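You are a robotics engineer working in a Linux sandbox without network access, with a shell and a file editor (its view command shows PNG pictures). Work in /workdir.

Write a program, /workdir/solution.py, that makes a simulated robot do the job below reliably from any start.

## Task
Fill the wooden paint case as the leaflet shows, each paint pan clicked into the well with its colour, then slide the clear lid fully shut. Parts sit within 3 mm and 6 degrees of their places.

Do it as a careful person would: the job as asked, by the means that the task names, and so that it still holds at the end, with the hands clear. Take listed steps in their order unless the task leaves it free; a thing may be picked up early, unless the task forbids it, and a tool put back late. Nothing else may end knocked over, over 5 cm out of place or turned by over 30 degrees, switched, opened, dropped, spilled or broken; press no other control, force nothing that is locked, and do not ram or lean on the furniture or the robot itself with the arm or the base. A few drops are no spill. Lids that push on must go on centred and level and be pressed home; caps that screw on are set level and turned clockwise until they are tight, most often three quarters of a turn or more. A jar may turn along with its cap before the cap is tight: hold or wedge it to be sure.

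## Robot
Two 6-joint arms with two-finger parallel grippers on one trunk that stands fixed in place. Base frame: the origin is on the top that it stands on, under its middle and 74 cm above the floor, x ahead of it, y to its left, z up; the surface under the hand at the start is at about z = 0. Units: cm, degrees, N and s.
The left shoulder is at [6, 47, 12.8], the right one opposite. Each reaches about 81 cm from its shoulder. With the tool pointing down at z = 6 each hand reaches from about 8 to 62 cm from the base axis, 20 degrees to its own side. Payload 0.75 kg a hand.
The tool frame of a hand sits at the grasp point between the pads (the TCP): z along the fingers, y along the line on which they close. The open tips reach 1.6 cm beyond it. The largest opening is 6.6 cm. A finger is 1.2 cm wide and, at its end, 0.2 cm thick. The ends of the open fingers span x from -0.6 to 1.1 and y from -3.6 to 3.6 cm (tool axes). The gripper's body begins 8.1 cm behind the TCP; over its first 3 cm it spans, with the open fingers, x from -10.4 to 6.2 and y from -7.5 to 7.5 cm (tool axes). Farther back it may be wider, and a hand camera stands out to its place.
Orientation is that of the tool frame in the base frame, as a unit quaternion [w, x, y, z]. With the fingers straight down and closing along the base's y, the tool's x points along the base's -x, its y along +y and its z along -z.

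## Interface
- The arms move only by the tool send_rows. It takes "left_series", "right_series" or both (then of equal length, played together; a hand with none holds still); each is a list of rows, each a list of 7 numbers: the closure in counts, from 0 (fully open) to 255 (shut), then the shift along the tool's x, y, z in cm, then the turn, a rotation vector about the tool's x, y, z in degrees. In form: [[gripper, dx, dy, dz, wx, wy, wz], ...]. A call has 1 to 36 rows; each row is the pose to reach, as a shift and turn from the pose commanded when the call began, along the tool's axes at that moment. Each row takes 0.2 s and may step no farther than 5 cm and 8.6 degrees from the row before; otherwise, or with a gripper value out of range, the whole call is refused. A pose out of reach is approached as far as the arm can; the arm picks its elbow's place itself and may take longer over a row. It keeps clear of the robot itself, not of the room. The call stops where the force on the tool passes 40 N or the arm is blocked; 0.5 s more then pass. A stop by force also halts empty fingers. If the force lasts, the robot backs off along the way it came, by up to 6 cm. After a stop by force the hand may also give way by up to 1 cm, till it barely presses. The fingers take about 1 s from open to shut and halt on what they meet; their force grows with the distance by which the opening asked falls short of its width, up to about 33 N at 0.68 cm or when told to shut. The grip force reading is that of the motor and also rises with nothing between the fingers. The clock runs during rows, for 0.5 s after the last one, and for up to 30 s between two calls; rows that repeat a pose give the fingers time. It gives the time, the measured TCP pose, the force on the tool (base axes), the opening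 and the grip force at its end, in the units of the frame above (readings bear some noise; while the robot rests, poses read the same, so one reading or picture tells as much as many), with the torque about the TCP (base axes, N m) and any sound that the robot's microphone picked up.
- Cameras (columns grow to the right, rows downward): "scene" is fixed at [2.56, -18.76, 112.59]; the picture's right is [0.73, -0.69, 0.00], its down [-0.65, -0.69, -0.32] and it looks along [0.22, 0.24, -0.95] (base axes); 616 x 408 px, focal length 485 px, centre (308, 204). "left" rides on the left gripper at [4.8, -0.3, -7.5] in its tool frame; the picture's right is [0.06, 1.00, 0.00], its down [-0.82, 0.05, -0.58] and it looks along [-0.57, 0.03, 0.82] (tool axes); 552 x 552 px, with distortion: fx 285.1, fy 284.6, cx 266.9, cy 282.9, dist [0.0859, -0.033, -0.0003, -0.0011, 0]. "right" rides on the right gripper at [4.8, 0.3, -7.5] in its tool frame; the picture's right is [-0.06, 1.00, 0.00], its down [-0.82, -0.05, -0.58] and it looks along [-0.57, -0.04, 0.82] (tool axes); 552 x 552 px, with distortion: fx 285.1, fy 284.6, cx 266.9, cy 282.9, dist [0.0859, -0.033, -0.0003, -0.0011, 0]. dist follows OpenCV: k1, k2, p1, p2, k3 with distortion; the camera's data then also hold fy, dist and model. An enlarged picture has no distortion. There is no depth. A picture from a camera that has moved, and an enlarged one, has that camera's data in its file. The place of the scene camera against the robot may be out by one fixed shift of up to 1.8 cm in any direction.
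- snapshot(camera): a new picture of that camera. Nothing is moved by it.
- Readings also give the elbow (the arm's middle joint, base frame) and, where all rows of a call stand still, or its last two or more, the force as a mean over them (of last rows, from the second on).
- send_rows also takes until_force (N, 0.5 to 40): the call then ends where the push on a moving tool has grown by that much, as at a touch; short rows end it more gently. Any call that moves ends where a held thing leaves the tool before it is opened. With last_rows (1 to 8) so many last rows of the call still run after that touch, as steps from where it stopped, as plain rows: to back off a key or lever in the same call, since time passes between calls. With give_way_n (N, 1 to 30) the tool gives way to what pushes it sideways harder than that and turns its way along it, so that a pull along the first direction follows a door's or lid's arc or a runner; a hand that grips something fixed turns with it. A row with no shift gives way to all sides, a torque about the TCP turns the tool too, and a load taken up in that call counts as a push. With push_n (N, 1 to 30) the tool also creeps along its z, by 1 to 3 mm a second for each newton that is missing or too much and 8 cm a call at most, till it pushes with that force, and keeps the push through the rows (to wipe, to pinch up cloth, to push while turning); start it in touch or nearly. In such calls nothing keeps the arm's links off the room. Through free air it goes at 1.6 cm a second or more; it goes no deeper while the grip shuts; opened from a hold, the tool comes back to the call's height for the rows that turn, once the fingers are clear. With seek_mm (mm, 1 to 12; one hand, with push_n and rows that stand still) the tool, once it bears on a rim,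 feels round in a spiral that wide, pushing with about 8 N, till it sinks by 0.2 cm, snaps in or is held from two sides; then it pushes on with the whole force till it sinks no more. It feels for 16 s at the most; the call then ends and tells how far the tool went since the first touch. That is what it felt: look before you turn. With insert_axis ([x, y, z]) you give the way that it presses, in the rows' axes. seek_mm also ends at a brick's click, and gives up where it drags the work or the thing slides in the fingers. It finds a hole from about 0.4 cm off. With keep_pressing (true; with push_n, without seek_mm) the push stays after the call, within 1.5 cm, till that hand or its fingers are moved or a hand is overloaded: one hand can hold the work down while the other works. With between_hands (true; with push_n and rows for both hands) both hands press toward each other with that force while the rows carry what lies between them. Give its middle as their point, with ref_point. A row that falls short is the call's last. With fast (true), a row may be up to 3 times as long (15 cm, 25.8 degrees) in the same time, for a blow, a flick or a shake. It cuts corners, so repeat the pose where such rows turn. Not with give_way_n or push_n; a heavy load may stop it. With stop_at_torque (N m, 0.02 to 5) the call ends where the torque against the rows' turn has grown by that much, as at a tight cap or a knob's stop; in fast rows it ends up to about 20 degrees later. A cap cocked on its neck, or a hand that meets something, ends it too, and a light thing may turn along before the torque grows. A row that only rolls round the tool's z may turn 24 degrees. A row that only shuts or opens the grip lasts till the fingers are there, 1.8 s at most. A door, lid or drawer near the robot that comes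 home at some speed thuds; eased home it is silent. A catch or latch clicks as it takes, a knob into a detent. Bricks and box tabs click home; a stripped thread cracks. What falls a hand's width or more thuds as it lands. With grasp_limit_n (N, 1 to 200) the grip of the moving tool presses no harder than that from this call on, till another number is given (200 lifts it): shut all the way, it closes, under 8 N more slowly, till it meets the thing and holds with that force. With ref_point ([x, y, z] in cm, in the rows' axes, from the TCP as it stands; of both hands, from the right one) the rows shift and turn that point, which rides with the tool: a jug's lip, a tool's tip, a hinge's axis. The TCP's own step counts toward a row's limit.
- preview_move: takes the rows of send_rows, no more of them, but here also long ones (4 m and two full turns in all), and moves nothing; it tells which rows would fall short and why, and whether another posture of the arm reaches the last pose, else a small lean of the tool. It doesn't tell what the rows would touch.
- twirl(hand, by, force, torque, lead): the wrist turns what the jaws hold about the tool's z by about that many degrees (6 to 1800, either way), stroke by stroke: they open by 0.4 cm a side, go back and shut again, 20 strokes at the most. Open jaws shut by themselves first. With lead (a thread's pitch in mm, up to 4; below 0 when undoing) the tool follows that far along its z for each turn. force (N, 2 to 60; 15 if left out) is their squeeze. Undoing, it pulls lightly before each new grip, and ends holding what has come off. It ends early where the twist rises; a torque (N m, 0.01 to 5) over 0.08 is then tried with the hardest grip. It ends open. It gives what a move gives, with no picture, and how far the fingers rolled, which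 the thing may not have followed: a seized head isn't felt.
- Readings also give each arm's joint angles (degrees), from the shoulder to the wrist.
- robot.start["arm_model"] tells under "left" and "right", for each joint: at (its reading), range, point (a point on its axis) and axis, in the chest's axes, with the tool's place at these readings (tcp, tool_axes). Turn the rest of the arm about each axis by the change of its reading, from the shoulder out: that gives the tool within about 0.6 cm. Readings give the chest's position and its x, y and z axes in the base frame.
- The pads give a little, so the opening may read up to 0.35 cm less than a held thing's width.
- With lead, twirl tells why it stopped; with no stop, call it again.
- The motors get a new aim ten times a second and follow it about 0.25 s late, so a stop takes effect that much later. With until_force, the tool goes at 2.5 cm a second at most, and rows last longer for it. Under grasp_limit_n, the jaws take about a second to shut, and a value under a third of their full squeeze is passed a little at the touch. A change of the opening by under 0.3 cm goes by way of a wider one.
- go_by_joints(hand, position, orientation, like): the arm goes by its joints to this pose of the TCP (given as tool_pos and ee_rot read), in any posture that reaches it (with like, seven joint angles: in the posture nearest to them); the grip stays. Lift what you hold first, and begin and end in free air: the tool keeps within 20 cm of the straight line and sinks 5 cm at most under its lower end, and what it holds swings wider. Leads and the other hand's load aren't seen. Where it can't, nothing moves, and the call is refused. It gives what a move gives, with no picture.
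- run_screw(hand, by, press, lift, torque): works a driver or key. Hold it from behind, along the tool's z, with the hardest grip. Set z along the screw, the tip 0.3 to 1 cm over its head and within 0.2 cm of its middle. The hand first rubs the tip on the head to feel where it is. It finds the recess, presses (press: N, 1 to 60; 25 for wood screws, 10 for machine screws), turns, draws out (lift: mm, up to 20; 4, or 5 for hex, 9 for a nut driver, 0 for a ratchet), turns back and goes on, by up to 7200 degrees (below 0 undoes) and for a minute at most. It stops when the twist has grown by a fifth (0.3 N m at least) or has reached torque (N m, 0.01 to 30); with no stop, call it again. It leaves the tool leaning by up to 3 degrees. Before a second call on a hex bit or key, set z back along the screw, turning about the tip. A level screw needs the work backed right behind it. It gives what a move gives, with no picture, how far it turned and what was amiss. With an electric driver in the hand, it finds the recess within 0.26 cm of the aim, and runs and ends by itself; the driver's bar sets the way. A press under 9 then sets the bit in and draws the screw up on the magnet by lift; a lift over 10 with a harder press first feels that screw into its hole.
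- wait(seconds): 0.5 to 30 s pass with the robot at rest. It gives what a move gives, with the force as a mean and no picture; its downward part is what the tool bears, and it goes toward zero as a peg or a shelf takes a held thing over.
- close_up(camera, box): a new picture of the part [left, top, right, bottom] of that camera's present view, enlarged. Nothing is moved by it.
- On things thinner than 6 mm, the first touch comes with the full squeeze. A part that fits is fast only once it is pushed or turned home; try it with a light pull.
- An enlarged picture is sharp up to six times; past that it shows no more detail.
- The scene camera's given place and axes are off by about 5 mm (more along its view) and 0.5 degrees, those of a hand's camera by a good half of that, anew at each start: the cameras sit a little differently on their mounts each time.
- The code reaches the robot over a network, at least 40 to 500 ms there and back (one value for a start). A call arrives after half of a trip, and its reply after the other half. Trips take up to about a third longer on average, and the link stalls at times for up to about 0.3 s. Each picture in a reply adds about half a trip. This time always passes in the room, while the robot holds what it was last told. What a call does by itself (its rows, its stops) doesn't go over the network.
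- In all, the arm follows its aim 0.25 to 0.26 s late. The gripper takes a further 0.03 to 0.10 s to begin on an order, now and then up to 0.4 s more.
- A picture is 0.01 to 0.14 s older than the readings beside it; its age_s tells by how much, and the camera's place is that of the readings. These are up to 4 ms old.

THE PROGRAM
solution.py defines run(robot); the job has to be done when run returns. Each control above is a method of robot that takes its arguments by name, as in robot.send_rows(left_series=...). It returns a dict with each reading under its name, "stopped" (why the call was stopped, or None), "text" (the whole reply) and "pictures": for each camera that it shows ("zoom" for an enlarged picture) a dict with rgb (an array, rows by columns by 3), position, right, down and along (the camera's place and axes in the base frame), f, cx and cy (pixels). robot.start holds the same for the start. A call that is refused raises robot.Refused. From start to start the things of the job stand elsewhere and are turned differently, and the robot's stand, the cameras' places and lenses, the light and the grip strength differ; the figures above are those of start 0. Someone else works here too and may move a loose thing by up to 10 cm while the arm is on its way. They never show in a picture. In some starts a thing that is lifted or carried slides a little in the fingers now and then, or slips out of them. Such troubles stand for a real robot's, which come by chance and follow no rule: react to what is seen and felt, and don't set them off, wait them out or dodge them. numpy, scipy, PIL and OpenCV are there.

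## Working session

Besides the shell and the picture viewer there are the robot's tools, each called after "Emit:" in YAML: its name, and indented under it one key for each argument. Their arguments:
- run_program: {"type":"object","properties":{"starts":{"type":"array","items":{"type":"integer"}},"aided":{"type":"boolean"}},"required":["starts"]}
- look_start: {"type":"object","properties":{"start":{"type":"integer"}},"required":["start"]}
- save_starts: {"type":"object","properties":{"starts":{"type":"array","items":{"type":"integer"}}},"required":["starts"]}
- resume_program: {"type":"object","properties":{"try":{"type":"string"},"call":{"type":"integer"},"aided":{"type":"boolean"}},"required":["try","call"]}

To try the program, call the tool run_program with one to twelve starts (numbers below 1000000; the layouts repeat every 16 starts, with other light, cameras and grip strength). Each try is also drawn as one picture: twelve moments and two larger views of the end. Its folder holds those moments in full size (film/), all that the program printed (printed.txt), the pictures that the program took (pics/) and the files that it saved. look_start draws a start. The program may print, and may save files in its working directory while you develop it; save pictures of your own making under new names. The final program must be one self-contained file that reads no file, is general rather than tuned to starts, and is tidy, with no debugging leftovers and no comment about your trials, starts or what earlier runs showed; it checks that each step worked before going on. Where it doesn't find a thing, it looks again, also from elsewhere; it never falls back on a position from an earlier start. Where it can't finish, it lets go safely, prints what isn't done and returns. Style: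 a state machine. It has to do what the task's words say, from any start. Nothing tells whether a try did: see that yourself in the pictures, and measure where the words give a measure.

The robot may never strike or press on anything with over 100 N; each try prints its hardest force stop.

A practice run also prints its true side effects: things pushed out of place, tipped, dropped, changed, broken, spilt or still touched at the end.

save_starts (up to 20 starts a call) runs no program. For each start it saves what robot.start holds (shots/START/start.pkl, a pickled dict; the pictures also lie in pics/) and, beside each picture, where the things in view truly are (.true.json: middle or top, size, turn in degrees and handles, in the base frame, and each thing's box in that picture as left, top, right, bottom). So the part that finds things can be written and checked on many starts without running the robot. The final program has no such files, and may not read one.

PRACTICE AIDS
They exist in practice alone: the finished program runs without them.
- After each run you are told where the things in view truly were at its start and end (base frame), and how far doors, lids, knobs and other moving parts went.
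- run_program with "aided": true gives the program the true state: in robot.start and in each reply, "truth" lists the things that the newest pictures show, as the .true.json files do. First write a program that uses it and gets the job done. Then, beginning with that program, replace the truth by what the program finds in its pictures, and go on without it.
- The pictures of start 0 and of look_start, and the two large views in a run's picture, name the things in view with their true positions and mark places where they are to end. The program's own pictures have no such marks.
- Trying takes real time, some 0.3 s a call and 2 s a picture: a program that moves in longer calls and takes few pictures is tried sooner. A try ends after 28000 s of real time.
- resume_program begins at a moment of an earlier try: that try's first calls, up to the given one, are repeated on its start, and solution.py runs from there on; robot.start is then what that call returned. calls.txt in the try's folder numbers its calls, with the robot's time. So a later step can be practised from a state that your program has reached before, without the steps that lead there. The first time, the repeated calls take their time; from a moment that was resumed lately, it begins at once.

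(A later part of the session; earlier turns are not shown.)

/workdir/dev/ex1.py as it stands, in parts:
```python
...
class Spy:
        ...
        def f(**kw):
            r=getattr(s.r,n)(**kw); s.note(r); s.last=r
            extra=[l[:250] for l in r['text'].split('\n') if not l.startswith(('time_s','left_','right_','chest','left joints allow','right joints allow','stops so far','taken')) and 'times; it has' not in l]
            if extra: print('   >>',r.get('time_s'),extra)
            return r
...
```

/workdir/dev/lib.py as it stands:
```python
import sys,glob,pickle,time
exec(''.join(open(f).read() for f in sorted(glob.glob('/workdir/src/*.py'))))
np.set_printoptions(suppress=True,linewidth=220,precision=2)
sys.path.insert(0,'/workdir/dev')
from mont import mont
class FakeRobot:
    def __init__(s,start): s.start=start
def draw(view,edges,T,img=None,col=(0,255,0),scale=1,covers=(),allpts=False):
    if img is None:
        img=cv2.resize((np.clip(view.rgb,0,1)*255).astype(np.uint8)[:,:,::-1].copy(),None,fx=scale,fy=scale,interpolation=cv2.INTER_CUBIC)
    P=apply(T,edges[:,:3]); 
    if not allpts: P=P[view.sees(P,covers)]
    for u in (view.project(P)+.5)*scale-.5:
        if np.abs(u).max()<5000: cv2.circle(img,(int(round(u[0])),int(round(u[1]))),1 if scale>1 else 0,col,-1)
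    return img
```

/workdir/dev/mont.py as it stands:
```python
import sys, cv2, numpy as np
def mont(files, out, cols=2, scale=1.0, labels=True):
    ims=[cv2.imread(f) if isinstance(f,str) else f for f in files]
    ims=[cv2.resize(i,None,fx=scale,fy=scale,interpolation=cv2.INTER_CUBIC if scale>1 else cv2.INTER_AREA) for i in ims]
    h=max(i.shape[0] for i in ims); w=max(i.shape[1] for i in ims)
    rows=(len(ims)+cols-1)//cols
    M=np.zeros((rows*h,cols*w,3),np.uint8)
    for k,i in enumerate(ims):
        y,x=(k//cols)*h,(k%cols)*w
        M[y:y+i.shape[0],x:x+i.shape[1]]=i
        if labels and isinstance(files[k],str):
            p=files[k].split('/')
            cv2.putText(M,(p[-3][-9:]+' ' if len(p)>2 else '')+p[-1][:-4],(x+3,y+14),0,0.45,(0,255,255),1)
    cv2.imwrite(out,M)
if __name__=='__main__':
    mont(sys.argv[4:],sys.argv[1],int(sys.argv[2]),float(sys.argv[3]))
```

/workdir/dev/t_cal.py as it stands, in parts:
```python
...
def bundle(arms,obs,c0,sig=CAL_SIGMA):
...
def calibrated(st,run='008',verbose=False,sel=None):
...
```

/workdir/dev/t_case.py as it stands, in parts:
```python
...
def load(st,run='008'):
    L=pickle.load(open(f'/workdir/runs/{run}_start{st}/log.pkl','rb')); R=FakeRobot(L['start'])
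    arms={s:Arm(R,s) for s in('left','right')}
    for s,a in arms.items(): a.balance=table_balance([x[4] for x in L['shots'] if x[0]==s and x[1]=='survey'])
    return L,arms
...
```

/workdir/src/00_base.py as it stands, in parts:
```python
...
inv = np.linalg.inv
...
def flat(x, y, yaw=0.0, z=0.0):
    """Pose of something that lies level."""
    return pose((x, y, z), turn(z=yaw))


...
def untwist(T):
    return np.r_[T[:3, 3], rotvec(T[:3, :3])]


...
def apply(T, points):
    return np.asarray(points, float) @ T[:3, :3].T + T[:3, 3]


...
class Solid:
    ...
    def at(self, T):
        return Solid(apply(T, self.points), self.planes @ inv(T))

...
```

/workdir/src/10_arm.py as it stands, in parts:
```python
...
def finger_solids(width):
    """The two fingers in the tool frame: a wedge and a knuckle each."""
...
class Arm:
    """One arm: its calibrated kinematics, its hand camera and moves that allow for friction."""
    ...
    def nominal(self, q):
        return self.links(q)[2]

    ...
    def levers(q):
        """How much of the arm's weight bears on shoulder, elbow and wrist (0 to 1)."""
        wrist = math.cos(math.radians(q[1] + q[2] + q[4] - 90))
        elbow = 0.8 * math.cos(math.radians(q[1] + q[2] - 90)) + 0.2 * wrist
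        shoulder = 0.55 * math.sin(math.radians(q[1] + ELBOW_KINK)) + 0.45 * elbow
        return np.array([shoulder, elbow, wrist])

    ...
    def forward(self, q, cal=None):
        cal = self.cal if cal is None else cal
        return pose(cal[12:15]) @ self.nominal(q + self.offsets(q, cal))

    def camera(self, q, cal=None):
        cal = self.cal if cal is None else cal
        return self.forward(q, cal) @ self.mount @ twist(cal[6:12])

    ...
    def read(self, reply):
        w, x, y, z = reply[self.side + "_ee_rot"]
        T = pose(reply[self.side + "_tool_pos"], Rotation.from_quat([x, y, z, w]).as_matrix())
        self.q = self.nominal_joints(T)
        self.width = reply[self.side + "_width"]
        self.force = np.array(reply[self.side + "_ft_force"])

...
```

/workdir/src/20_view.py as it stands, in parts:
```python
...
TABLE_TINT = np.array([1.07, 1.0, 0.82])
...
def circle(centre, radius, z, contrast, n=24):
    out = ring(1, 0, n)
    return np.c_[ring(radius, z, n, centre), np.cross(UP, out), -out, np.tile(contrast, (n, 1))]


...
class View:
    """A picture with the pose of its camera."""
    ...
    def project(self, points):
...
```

View /workdir/tmp/a.png

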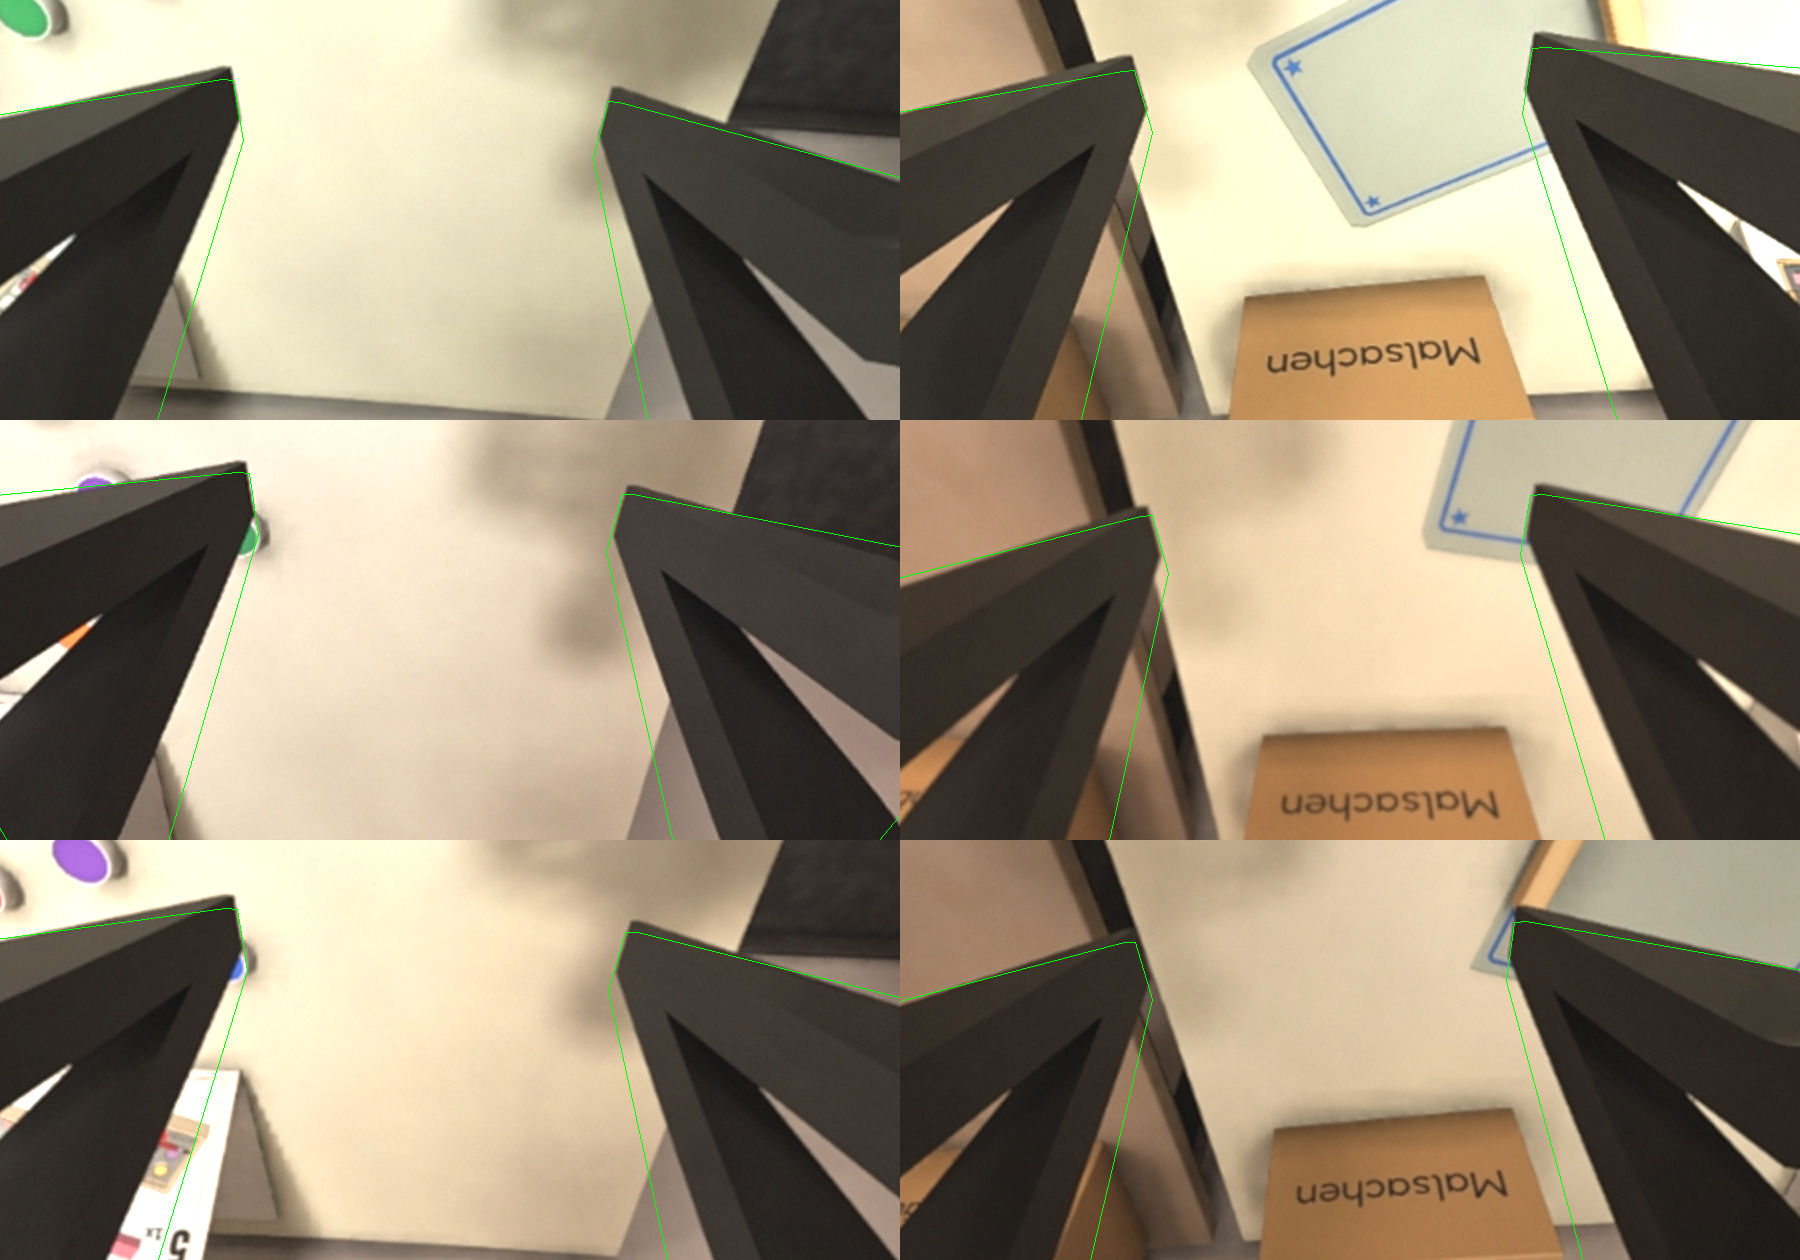

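```bash
cd /workdir && cat > dev/t_cal2.py <<'EOF'
exec(open('/workdir/dev/t_cal.py').read().split("if __name__=='__main__':\n    ims")[0])
for st in (4,9,10):
    L,arms,C,obs=calibrated(st); t=L['truth']['wooden paint case']
    for name,sig in (('base.1',np.r_[3,3,3,3,3,3,[.3]*3,[.4]*3,.1,.1,.3,[.3]*3]),('j.5',np.r_[.6,.4,.4,3,3,3,[.3]*3,[.3]*3,.3,.3,.3,[.3]*3])):
        c,R,sd,r=bundle(arms,obs,[*t['centre'][:2],t['yaw']],sig); print(st,name,t['centre'][:2],t['yaw'],c,sd[:3],round(2*r.cost,1))
    for (a,q,S,W),e in zip(obs,R):
        # residual in tool frame
        Tc=a.camera(q); Tm=flat(*c)@S; T=a.forward(q); d=untwist(inv(T)@Tm@inv(Tc)@T)
        print('  ',a.side[0],q.round(0),d,np.sqrt(np.diag(inv(W.T@W))))
EOF
python3 dev/t_cal2.py
```

```text
4 base.1 [34.0, 4.0] -90.0 [ 34.46   3.95 -89.85] [0.07 0.09 0.09] 298.3
4 j.5 [34.0, 4.0] -90.0 [ 34.45   3.92 -89.91] [0.21 0.24 0.22] 296.0
   l [-70.  24.  42.  -0. 114.   0.] [-0.02 -0.23  0.1  -0.48 -0.09 -0.14] [0.01 0.02 0.03 0.21 0.26 0.09]
   l [-45.  24.  42.   0. 114.  -0.] [-0.04 -0.09 -0.06 -0.13  0.18  0.03] [0.02 0.02 0.03 0.32 0.16 0.06]
   l [-20.  15.  56.  -0. 109.   0.] [-0.03 -0.03 -0.04 -0.09 -0.01 -0.04] [0.06 0.03 0.06 0.32 0.2  0.12]
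   l [-45.  -7.  88.   0.  74.  -0.] [-0.01 -0.07  0.   -0.03  0.    0.06] [0.02 0.01 0.03 0.2  0.13 0.07]
   l [-57.  15.  76.   0.  89.   0.] [ 0.06 -0.08  0.04 -0.23 -0.14  0.06] [0.01 0.02 0.03 0.19 0.13 0.06]
   l [-57.  33.  55.  -0.  92. -90.] [ 0.06 -0.01  0.02 -0.12 -0.27  0.02] [0.01 0.01 0.01 0.14 0.11 0.05]
   l [ -57.   34.   62.    0.   85. -150.] [ 0.02  0.02 -0.01  0.11 -0.1   0.01] [0.01 0.01 0.01 0.15 0.08 0.05]
   l [-57.  14.  98.  -0.  43.   0.] [ 0.04 -0.02  0.03 -0.29 -0.26  0.15] [0.01 0.01 0.01 0.1  0.07 0.05]
   l [-57.  33.  64.   0.  83.  -0.] [ 0.01 -0.04  0.02 -0.32 -0.13  0.04] [0.01 0.01 0.01 0.15 0.08 0.05]
   l [-57.  34.  62.   0.  85.  90.] [-0.03 -0.04  0.   -0.23  0.29  0.05] [0.01 0.01 0.01 0.11 0.08 0.04]
   l [-57.  33.  54.  -0.  93. 150.] [-0.04  0.04 -0.02  0.13  0.22 -0.14] [0.01 0.01 0.01 0.14 0.11 0.05]
   l [-57.  27.  69.   0.  94.   0.] [ 0.03 -0.06  0.07 -0.21 -0.19 -0.06] [0.01 0.01 0.02 0.14 0.1  0.05]
   r [ 70.  24.  42.  -0. 114.   0.] [-0.06 -0.09 -0.05 -0.13  0.08  0.01] [0.02 0.03 0.05 0.22 0.21 0.09]
   r [45. -8. 88. -0. 74.  0.] [-0.08 -0.05  0.02 -0.13  0.17 -0.01] [0.03 0.01 0.03 0.18 0.1  0.06]
   r [61. 31. 51. -0. 98.  0.] [-0.03  0.02 -0.02 -0.02  0.06 -0.03] [0.01 0.01 0.02 0.19 0.13 0.06]
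   r [ 61.  37.  50.  -0.  78. -90.] [-0.01  0.01 -0.01  0.11 -0.01 -0.06] [0.01 0.01 0.01 0.17 0.11 0.05]
   r [  61.   45.   42.   -0.   85. -150.] [-0.02  0.03 -0.02  0.11  0.04 -0.08] [0.01 0.01 0.01 0.12 0.08 0.04]
   r [61. 27. 79.  0. 50. -0.] [ 0.    0.    0.01 -0.04 -0.05 -0.01] [0.01 0.01 0.01 0.12 0.08 0.06]
   r [61. 45. 44. -0. 83. -0.] [ 0.02  0.02 -0.01  0.14 -0.06  0.13] [0.01 0.01 0.02 0.16 0.09 0.06]
   r [61. 45. 41.  0. 86. 90.] [-0.01  0.    0.    0.04  0.06 -0.02] [0.01 0.01 0.01 0.12 0.09 0.05]
   r [ 61.  37.  50.   0.  78. 150.] [ 0.01  0.02  0.01  0.03 -0.03  0.15] [0.01 0.01 0.01 0.15 0.11 0.05]
   r [ 61.  47.  34.  -0. 109.   0.] [ 0.03 -0.    0.06  0.12 -0.12  0.03] [0.01 0.01 0.02 0.14 0.1  0.05]
9 base.1 [36.9, 3.0] -101.0 [  36.01    3.06 -100.1 ] [0.07 0.09 0.09] 308.9
9 j.5 [36.9, 3.0] -101.0 [  36.02    2.96 -100.3 ] [0.21 0.24 0.22] 312.5
   l [-70.  24.  43.  -0. 114.   0.] [-0.15 -0.13 -0.11 -0.15  0.36 -0.06] [0.01 0.03 0.03 0.21 0.27 0.1 ]
   l [-45.  23.  43.   0. 114.  -0.] [-0.07 -0.1  -0.1  -0.17  0.13  0.11] [0.02 0.02 0.04 0.36 0.21 0.07]
   l [-20.  16.  55.  -0. 109.   0.] [ 0.04 -0.    0.02 -0.05 -0.18  0.06] [0.05 0.03 0.06 0.31 0.17 0.16]
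   l [-45.  -7.  88.  -0.  74.   0.] [-0.12  0.01 -0.08  0.02  0.22 -0.02] [0.03 0.02 0.04 0.18 0.13 0.06]
   l [-55.  20.  69.  -0.  92.  -0.] [-0.01 -0.02 -0.01 -0.07  0.19  0.23] [0.01 0.02 0.03 0.2  0.15 0.06]
   l [-55.  41.  41.   0.  98. -90.] [ 0.01 -0.03 -0.04 -0.09 -0.02 -0.02] [0.01 0.01 0.01 0.17 0.1  0.05]
   l [ -55.   40.   50.   -0.   90. -150.] [ 0.02 -0.    0.07 -0.06 -0.25  0.06] [0.01 0.01 0.01 0.16 0.09 0.05]
   l [-55.  19.  91.   0.  45.   0.] [ 0.   -0.02  0.02 -0.12 -0.03 -0.02] [0.01 0.01 0.01 0.09 0.07 0.05]
   l [-55.  40.  53.  -0.  87.  -0.] [ 0.01 -0.01  0.   -0.31 -0.03 -0.02] [0.01 0.01 0.01 0.15 0.08 0.05]
   l [-55.  40.  51.   0.  90.  90.] [-0.02 -0.01 -0.03 -0.13  0.1  -0.08] [0.01 0.01 0.01 0.13 0.08 0.04]
   l [-55.  41.  42.   0.  98. 150.] [-0.04  0.01 -0.    0.09  0.2  -0.02] [0.01 0.01 0.01 0.12 0.09 0.05]
   l [-55.  33.  60.   0.  98.   0.] [-0.   -0.05  0.03 -0.14 -0.19 -0.16] [0.01 0.01 0.02 0.16 0.11 0.06]
   r [ 70.  24.  43.  -0. 114.   0.] [-0.06  0.01 -0.04  0.03  0.17 -0.06] [0.03 0.03 0.05 0.26 0.21 0.1 ]
   r [ 45.  23.  43.  -0. 114.  -0.] [-0.13 -0.04 -0.17  0.04  0.28 -0.12] [0.04 0.02 0.04 0.47 0.3  0.11]
   r [45. -8. 89. -0. 74. -0.] [-0.11  0.02 -0.05  0.06  0.16 -0.14] [0.03 0.01 0.03 0.21 0.12 0.06]
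   r [58. 33. 49.  0. 99.  0.] [ 0.01  0.07 -0.02  0.16 -0.05  0.02] [0.01 0.01 0.02 0.22 0.12 0.06]
   r [ 58.  39.  47.  -0.  79. -90.] [-0.03  0.02 -0.    0.09  0.02 -0.02] [0.01 0.01 0.01 0.13 0.11 0.05]
   r [  58.   47.   37.   -0.   88. -150.] [ 0.01 -0.    0.   -0.03  0.1   0.01] [0.01 0.01 0.01 0.13 0.08 0.04]
   r [58. 28. 76.  0. 51. -0.] [ 0.02  0.03 -0.    0.21 -0.1  -0.05] [0.01 0.01 0.01 0.12 0.07 0.06]
   r [58. 47. 40. -0. 85. -0.] [ 0.01  0.06 -0.    0.2  -0.08  0.03] [0.01 0.01 0.01 0.15 0.08 0.06]
   r [58. 48. 37.  0. 88. 90.] [ 0.   -0.03 -0.02  0.02 -0.02  0.04] [0.01 0.01 0.01 0.11 0.09 0.05]
   r [ 58.  39.  46.   0.  79. 150.] [ 0.01  0.02  0.03  0.02 -0.09 -0.05] [0.01 0.01 0.02 0.2  0.11 0.05]
   r [58. 39. 48.  0. 95.  0.] [ 0.01  0.03  0.04  0.24 -0.06  0.07] [0.01 0.01 0.02 0.17 0.09 0.05]
10 base.1 [35.3, 0.5] -92.0 [ 36.1    0.49 -91.73] [0.07 0.09 0.09] 363.5
10 j.5 [35.3, 0.5] -92.0 [ 36.1    0.41 -91.89] [0.21 0.24 0.22] 367.9
   l [-70.  25.  41.   0. 115.  -0.] [ 0.04  0.02 -0.09  0.14 -0.03 -0.08] [0.02 0.03 0.04 0.22 0.25 0.09]
   l [-45.  24.  41.  -0. 115.   0.] [-0.    0.03 -0.02  0.14  0.01 -0.1 ] [0.02 0.02 0.03 0.29 0.16 0.07]
   l [-20.  16.  55.   0. 110.   0.] [-0.17  0.1  -0.05  0.12  0.38  0.04] [0.09 0.03 0.09 0.37 0.23 0.18]
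   l [-45.  -8.  88.  -0.  74.  -0.] [-0.04  0.07 -0.06 -0.01  0.07  0.05] [0.03 0.02 0.03 0.18 0.11 0.06]
   l [-58.  22.  65.   0.  93.   0.] [-0.02  0.03 -0.01  0.08  0.    0.  ] [0.01 0.02 0.02 0.18 0.12 0.06]
   l [-58.  36.  51.   0.  86. -90.] [-0.05 -0.02  0.01 -0.06  0.12  0.  ] [0.01 0.01 0.01 0.13 0.1  0.05]
   l [ -58.   44.   43.    0.   93. -150.] [-0.02 -0.    0.01 -0.05 -0.09  0.05] [0.01 0.01 0.01 0.14 0.08 0.05]
   l [-58.  21.  88.   0.  47.  -0.] [ 0.02 -0.    0.03  0.11  0.01 -0.  ] [0.01 0.01 0.01 0.09 0.07 0.05]
   l [-58.  43.  47.  -0.  90.   0.] [ 0.01  0.    0.   -0.05 -0.    0.  ] [0.01 0.01 0.01 0.15 0.08 0.05]
   l [-58.  44.  43.   0.  93.  90.] [-0.04 -0.03  0.02 -0.06 -0.05 -0.08] [0.01 0.01 0.01 0.11 0.08 0.04]
   l [-58.  36.  50.  -0.  86. 150.] [ 0.03  0.01 -0.06 -0.07  0.17  0.04] [0.01 0.01 0.01 0.13 0.11 0.05]
   l [-58.  36.  54.   0. 100.   0.] [ 0.02  0.02  0.03  0.08 -0.12  0.04] [0.01 0.01 0.02 0.14 0.1  0.05]
   r [ 70.  23.  45.   0. 113.   0.] [-0.11 -0.12 -0.11 -0.22  0.12  0.03] [0.02 0.03 0.04 0.2  0.21 0.09]
   r [ 45.  24.  42.  -0. 114.  -0.] [-0.05 -0.06  0.01 -0.05  0.17  0.02] [0.02 0.02 0.03 0.34 0.2  0.07]
   r [45. -7. 89. -0. 74.  1.] [-0.1  -0.1   0.01 -0.2   0.23  0.04] [0.03 0.02 0.03 0.18 0.11 0.06]
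   r [58. 25. 61.  0. 95.  0.] [-0.05 -0.08 -0.03 -0.22  0.19 -0.  ] [0.01 0.02 0.03 0.19 0.13 0.06]
   r [ 58.  38.  47.  -0.  88. -90.] [ 0.04 -0.06 -0.   -0.2  -0.22 -0.05] [0.01 0.01 0.01 0.15 0.1  0.05]
   r [  58.   47.   38.    0.   96. -150.] [ 0.02  0.02 -0.02 -0.02 -0.09  0.07] [0.01 0.01 0.01 0.1  0.08 0.04]
   r [58. 23. 86. -0. 47. -0.] [-0.02 -0.05 -0.03 -0.32 -0.02  0.27] [0.01 0.01 0.02 0.11 0.08 0.06]
   r [58. 46. 41.  0. 93. -0.] [-0.01 -0.03  0.01 -0.13  0.05  0.08] [0.01 0.01 0.02 0.16 0.08 0.05]
   r [58. 47. 38.  0. 96. 90.] [-0.02  0.01 -0.   -0.    0.25 -0.03] [0.01 0.01 0.01 0.1  0.09 0.05]
   r [ 58.  39.  45.   0.  88. 150.] [-0.    0.02 -0.01  0.11  0.02 -0.07] [0.01 0.01 0.01 0.17 0.1  0.05]
   r [ 58.  38.  50.   0. 102.  -0.] [-0.   -0.06  0.01 -0.22 -0.   -0.1 ] [0.01 0.01 0.02 0.15 0.11 0.05]
```

```bash
cd /workdir && cat > dev/t_parts.py <<'EOF'
exec(open('/workdir/dev/t_cal.py').read().split("if __name__=='__main__':\n    ims")[0])
D={}
for st in (4,9,10):
    L,arms,C,obs=calibrated(st); t=L['truth']['wooden paint case']
    off=C@inv(flat(*t['centre'][:2],t['yaw']))
    D[st]=dict(L=L,cal={s:a.cal for s,a in arms.items()},C=C,shift=C[:2,3]-t['centre'][:2])
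pickle.dump(D,open('/workdir/tmp/D.pkl','wb'))
EOF
python3 dev/t_parts.py
cat >> dev/lib.py <<'EOF'
def mkview(a,q,w,p):
    T=a.forward(q); return View(p,a.camera(q),a.balance,[f.at(T) for f in finger_solids(w)])
def table_balance(pics):
    r=[]
    for p in pics:
        px=p['rgb'][:240:3,::3].reshape(-1,3).astype(float); v=px.max(1); s=1-px.min(1)/np.maximum(v,1)
        k=(v>110)&(v<250)&(s<.38); r.append(px[k]/px[k][:,1:2])
    m=np.median(np.concatenate(r),0); return TABLE_TINT/m
def allviews():
    D=pickle.load(open('/workdir/tmp/D.pkl','rb'))
    for st,d in D.items():
        L=d['L']; arms={s:Arm(FakeRobot(L['start']),s) for s in('left','right')}
        for s,a in arms.items(): a.cal=d['cal'][s]; a.balance=table_balance([x[4] for x in L['shots'] if x[0]==s and x[1]=='survey'])
        tr={n:flat(*(np.array(t['centre'][:2])+d['shift']),t['yaw']) for n,t in L['truth'].items()}
        for s,tag,q,w,p in L['shots']: yield st,tag,mkview(arms[s],q,w,p),tr
def rect(v,T,z,xr,yr,res=40,grid=True):
    xs=np.arange(xr[0],xr[1],1/res); ys=np.arange(yr[1],yr[0],-1/res); X,Y=np.meshgrid(xs,ys)
    uv=v.project(apply(T,np.c_[X.ravel(),Y.ravel(),np.full(X.size,z)])).astype(np.float32)
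    im=(np.clip(cv2.remap(v.rgb,uv[:,0].reshape(X.shape),uv[:,1].reshape(X.shape),cv2.INTER_CUBIC),0,1)*255).astype(np.uint8)[:,:,::-1].copy()
    if grid:
        for x in range(int(np.ceil(xr[0])),int(xr[1])+1):
            cv2.putText(im,str(x),(int((x-xr[0])*res)-6,12),0,.4,(0,0,255),1)
            for y in range(int(np.ceil(yr[0])),int(yr[1])+1): cv2.circle(im,(int((x-xr[0])*res),int((yr[1]-y)*res)),1,(0,0,255),-1)
        for y in range(int(np.ceil(yr[0])),int(yr[1])+1): cv2.putText(im,str(y),(0,int((yr[1]-y)*res)+4),0,.4,(0,0,255),1)
    return im
EOF
python3 - <<'EOF'
exec(open('/workdir/dev/lib.py').read())
ims=[]
for st,tag,v,tr in allviews():
    if tag in ('survey','case') or 'lid' in tag: continue
    if 'pan' in tag and not ('yellow' in tag or st==9): continue
    c=v.project(apply(tr[tag],[[0,0,.7]]))[0].astype(int); r=110 if 'pan' in tag or 'eras' in tag else 160
    im=cv2.getRectSubPix((np.clip(v.rgb,0,1)*255).astype(np.uint8)[:,:,::-1].copy(),(2*r,2*r),(float(c[0]),float(c[1])))
    ims.append(cv2.resize(im,(320,320),interpolation=cv2.INTER_CUBIC))
mont(ims[:30],'/workdir/tmp/a.png',6,1)
EOF
```

```text
(no output)
```

View /workdir/tmp/a.png

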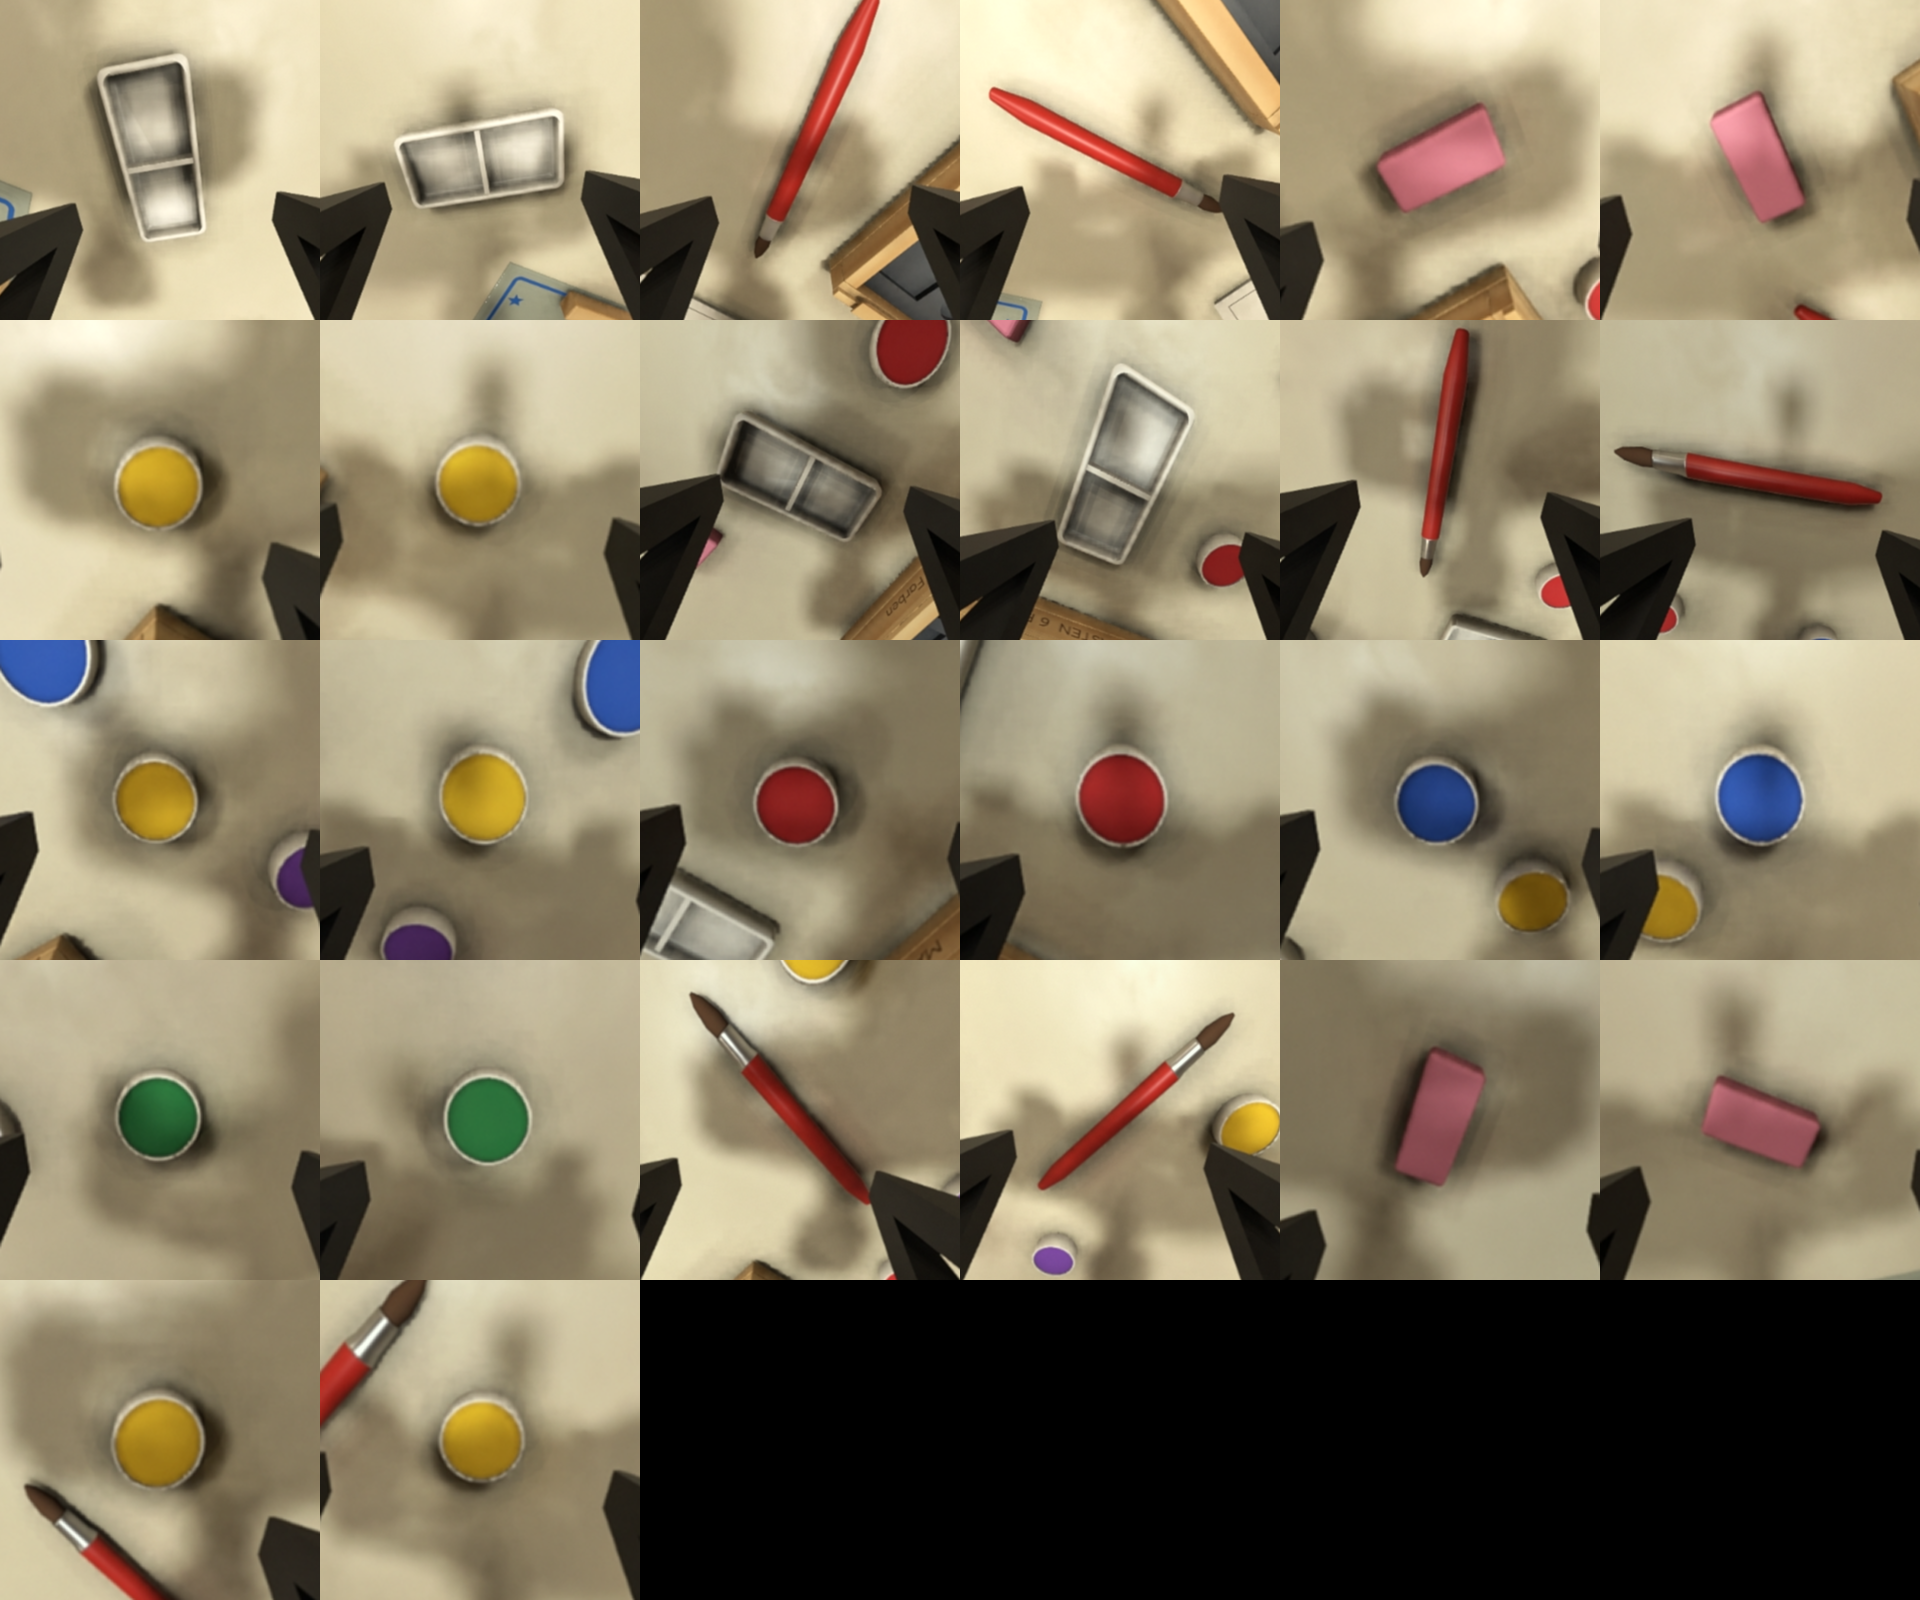

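```bash
cd /workdir && python3 - <<'EOF'
exec(open('/workdir/dev/lib.py').read())
b=[];p=[];l=[]
for st,tag,v,tr in allviews():
    if 'brush' in tag: b.append(rect(v,tr[tag],.6,(-8,8),(-1.5,1.5),60))
    if 'palette' in tag: p.append(rect(v,tr[tag]@flat(0,0,90),1.5,(-5.3,5.3),(-3,3),45))
    if 'lid' in tag: l.append(rect(v,tr[tag],.3,(-12,12),(-9,9),40))
mont(b,'/workdir/tmp/b.png',2,1); mont(p,'/workdir/tmp/p.png',4,1); mont(l[:4],'/workdir/tmp/l.png',2,1)
cv2.imwrite('/workdir/tmp/a.png',np.vstack([cv2.imread('/workdir/tmp/b.png')[:,:1908],cv2.imread('/workdir/tmp/p.png')[:,:1908]]))
EOF
```

```text
(no output)
```

View /workdir/tmp/a.png

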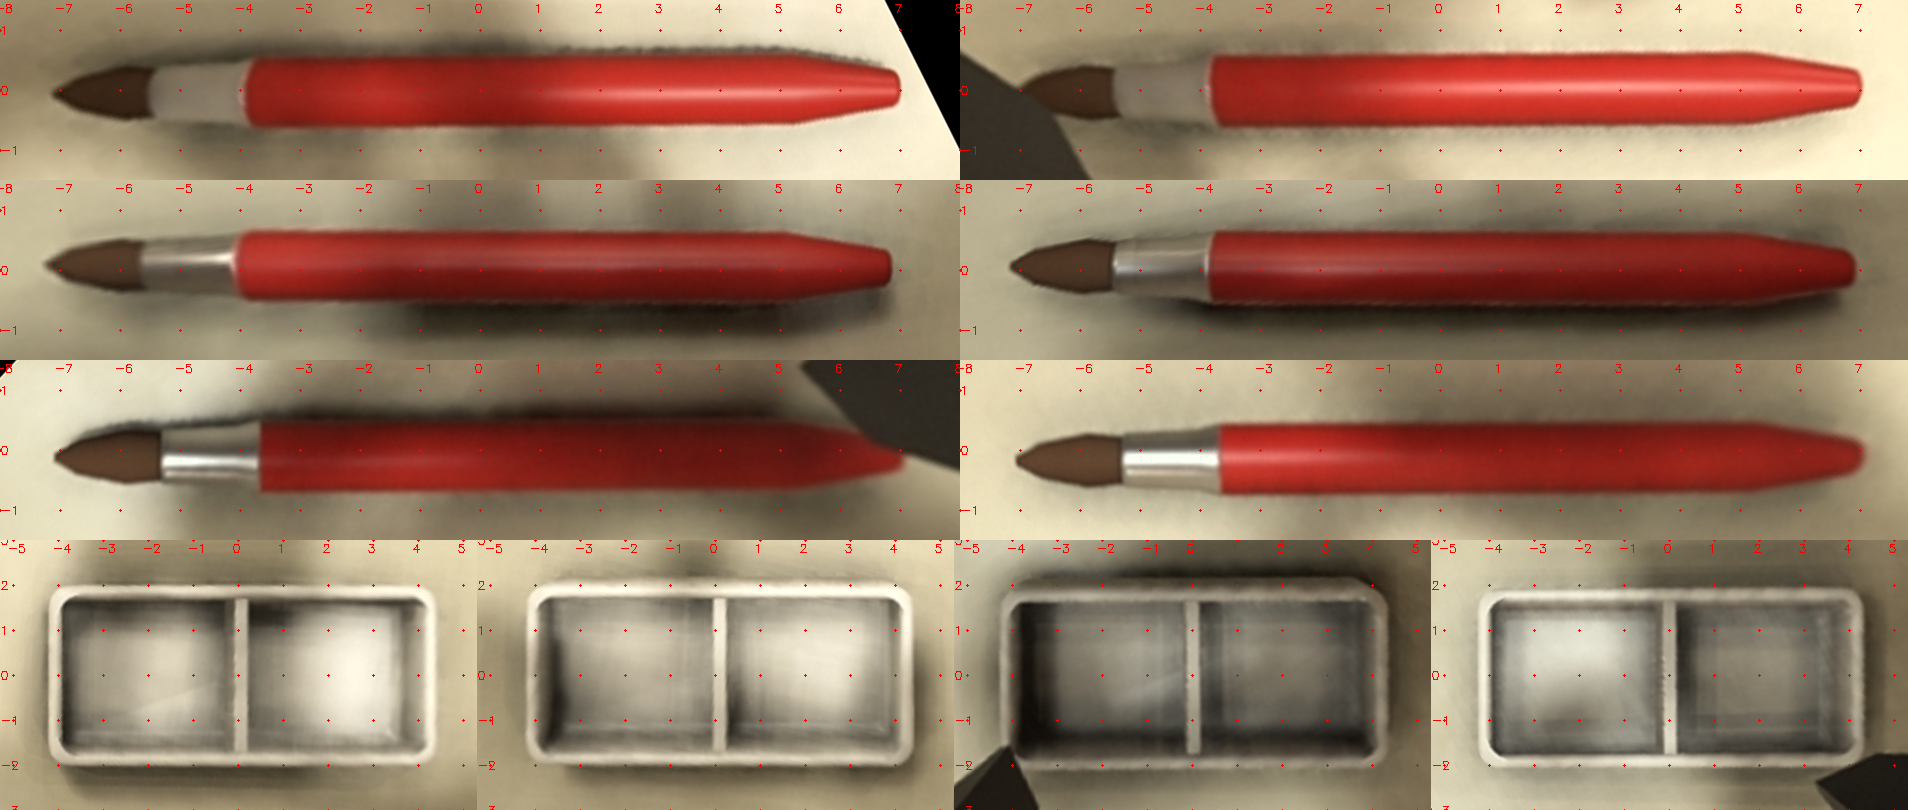

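View /workdir/tmp/l.png

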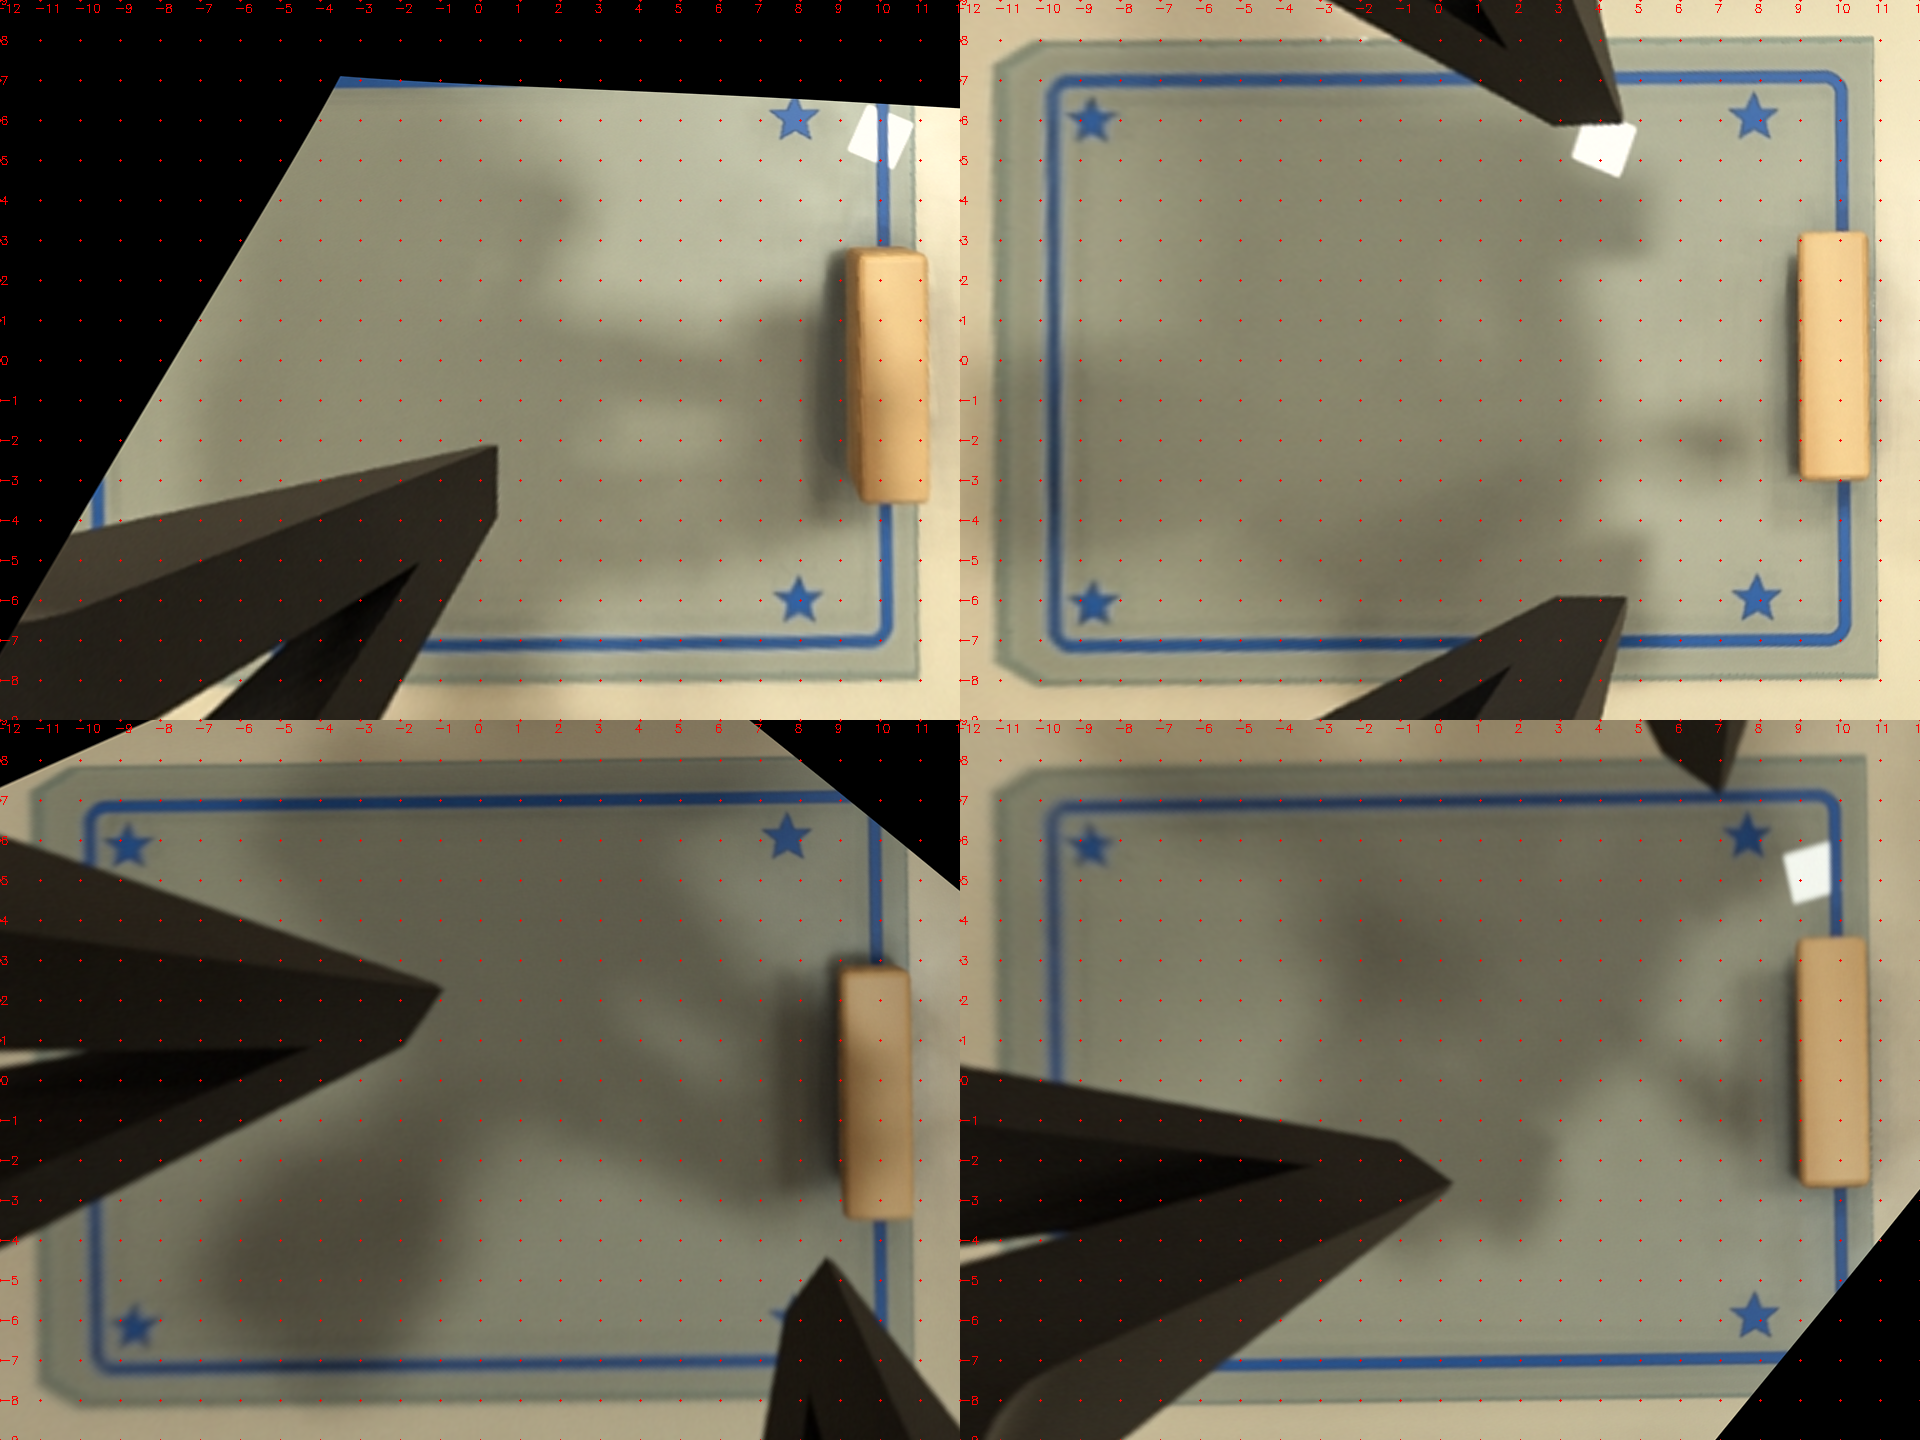

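```bash
cd /workdir && python3 - <<'EOF'
exec(open('/workdir/dev/lib.py').read())
import matplotlib
EOF
python3 - <<'EOF'
exec(open('/workdir/dev/lib.py').read())
rows=[]
for st in (4,9,10):
    L=pickle.load(open(f'runs/008_start{st}/log.pkl','rb')); A={s:Arm(FakeRobot(L['start']),s) for s in('left','right')}
    for side,q0,qt,aim,q,f,tq in L['lags']:
        a=A[side]; d=a.nominal(q)[:3,3]-a.nominal(qt)[:3,3]
        rows.append(np.r_[st,a.sign,qt-q0,q-aim,a.levers(q),d,q-qt])
R=np.array(rows); print(len(R)); print('tcp err rms',R[:,17:20].std(0),'mean',R[:,17:20].mean(0),'min',R[:,17:20].min(0),'max',R[:,17:20].max(0))
for j in range(6):
    for s in (1,-1):
        k=R[:,2+j]*s>2; lev=R[k,14+{1:0,2:1,4:2}.get(j,0)]; y=R[k,8+j]
        c=np.polyfit(lev,y,1); print('joint',j,'dir',s,'n',k.sum(),'lag fit',c,'res',np.std(y-np.polyval(c,lev)).round(2),'err mean/sd',R[k,20+j].mean().round(2),R[k,20+j].std().round(2))
for st in (4,9,10):
  for sg in (1,-1):
    k=(R[:,0]==st)&(R[:,1]==sg)
    print(st,sg,[ (R[k&(R[:,2+j]*s>2),20+j].mean().round(2)) for j in (1,2) for s in (1,-1)])
k=np.argsort(R[:,14]); 
for r in R[k][::3]: print(r[:2],'dq',r[3:5],'lag',r[9:11],'lev',r[14:16],'tcp',r[17:20])
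EOF
```

```text
189
tcp err rms [0.1  0.09 0.17] mean [ 0.01  0.   -0.16] min [-0.24 -0.28 -0.54] max [0.3  0.35 0.38]
joint 0 dir 1 n 42 lag fit [ 0.32 -0.24] res 0.21 err mean/sd -0.04 0.22
joint 0 dir -1 n 42 lag fit [-0.11  0.15] res 0.21 err mean/sd 0.02 0.21
joint 1 dir 1 n 69 lag fit [ 0.38 -0.01] res 0.25 err mean/sd 0.17 0.27
joint 1 dir -1 n 76 lag fit [2.68 0.15] res 0.16 err mean/sd 0.18 0.22
joint 2 dir 1 n 66 lag fit [ 1.03 -0.84] res 0.26 err mean/sd -0.17 0.26
joint 2 dir -1 n 64 lag fit [ 4.08 -2.37] res 0.5 err mean/sd 0.31 0.51Traceback (most recent call last):
  File "<stdin>", line 2, in <module>
ModuleNotFoundError: No module named 'matplotlib'
Traceback (most recent call last):
  File "<stdin>", line 12, in <module>
TypeError: expected non-empty vector for x
```

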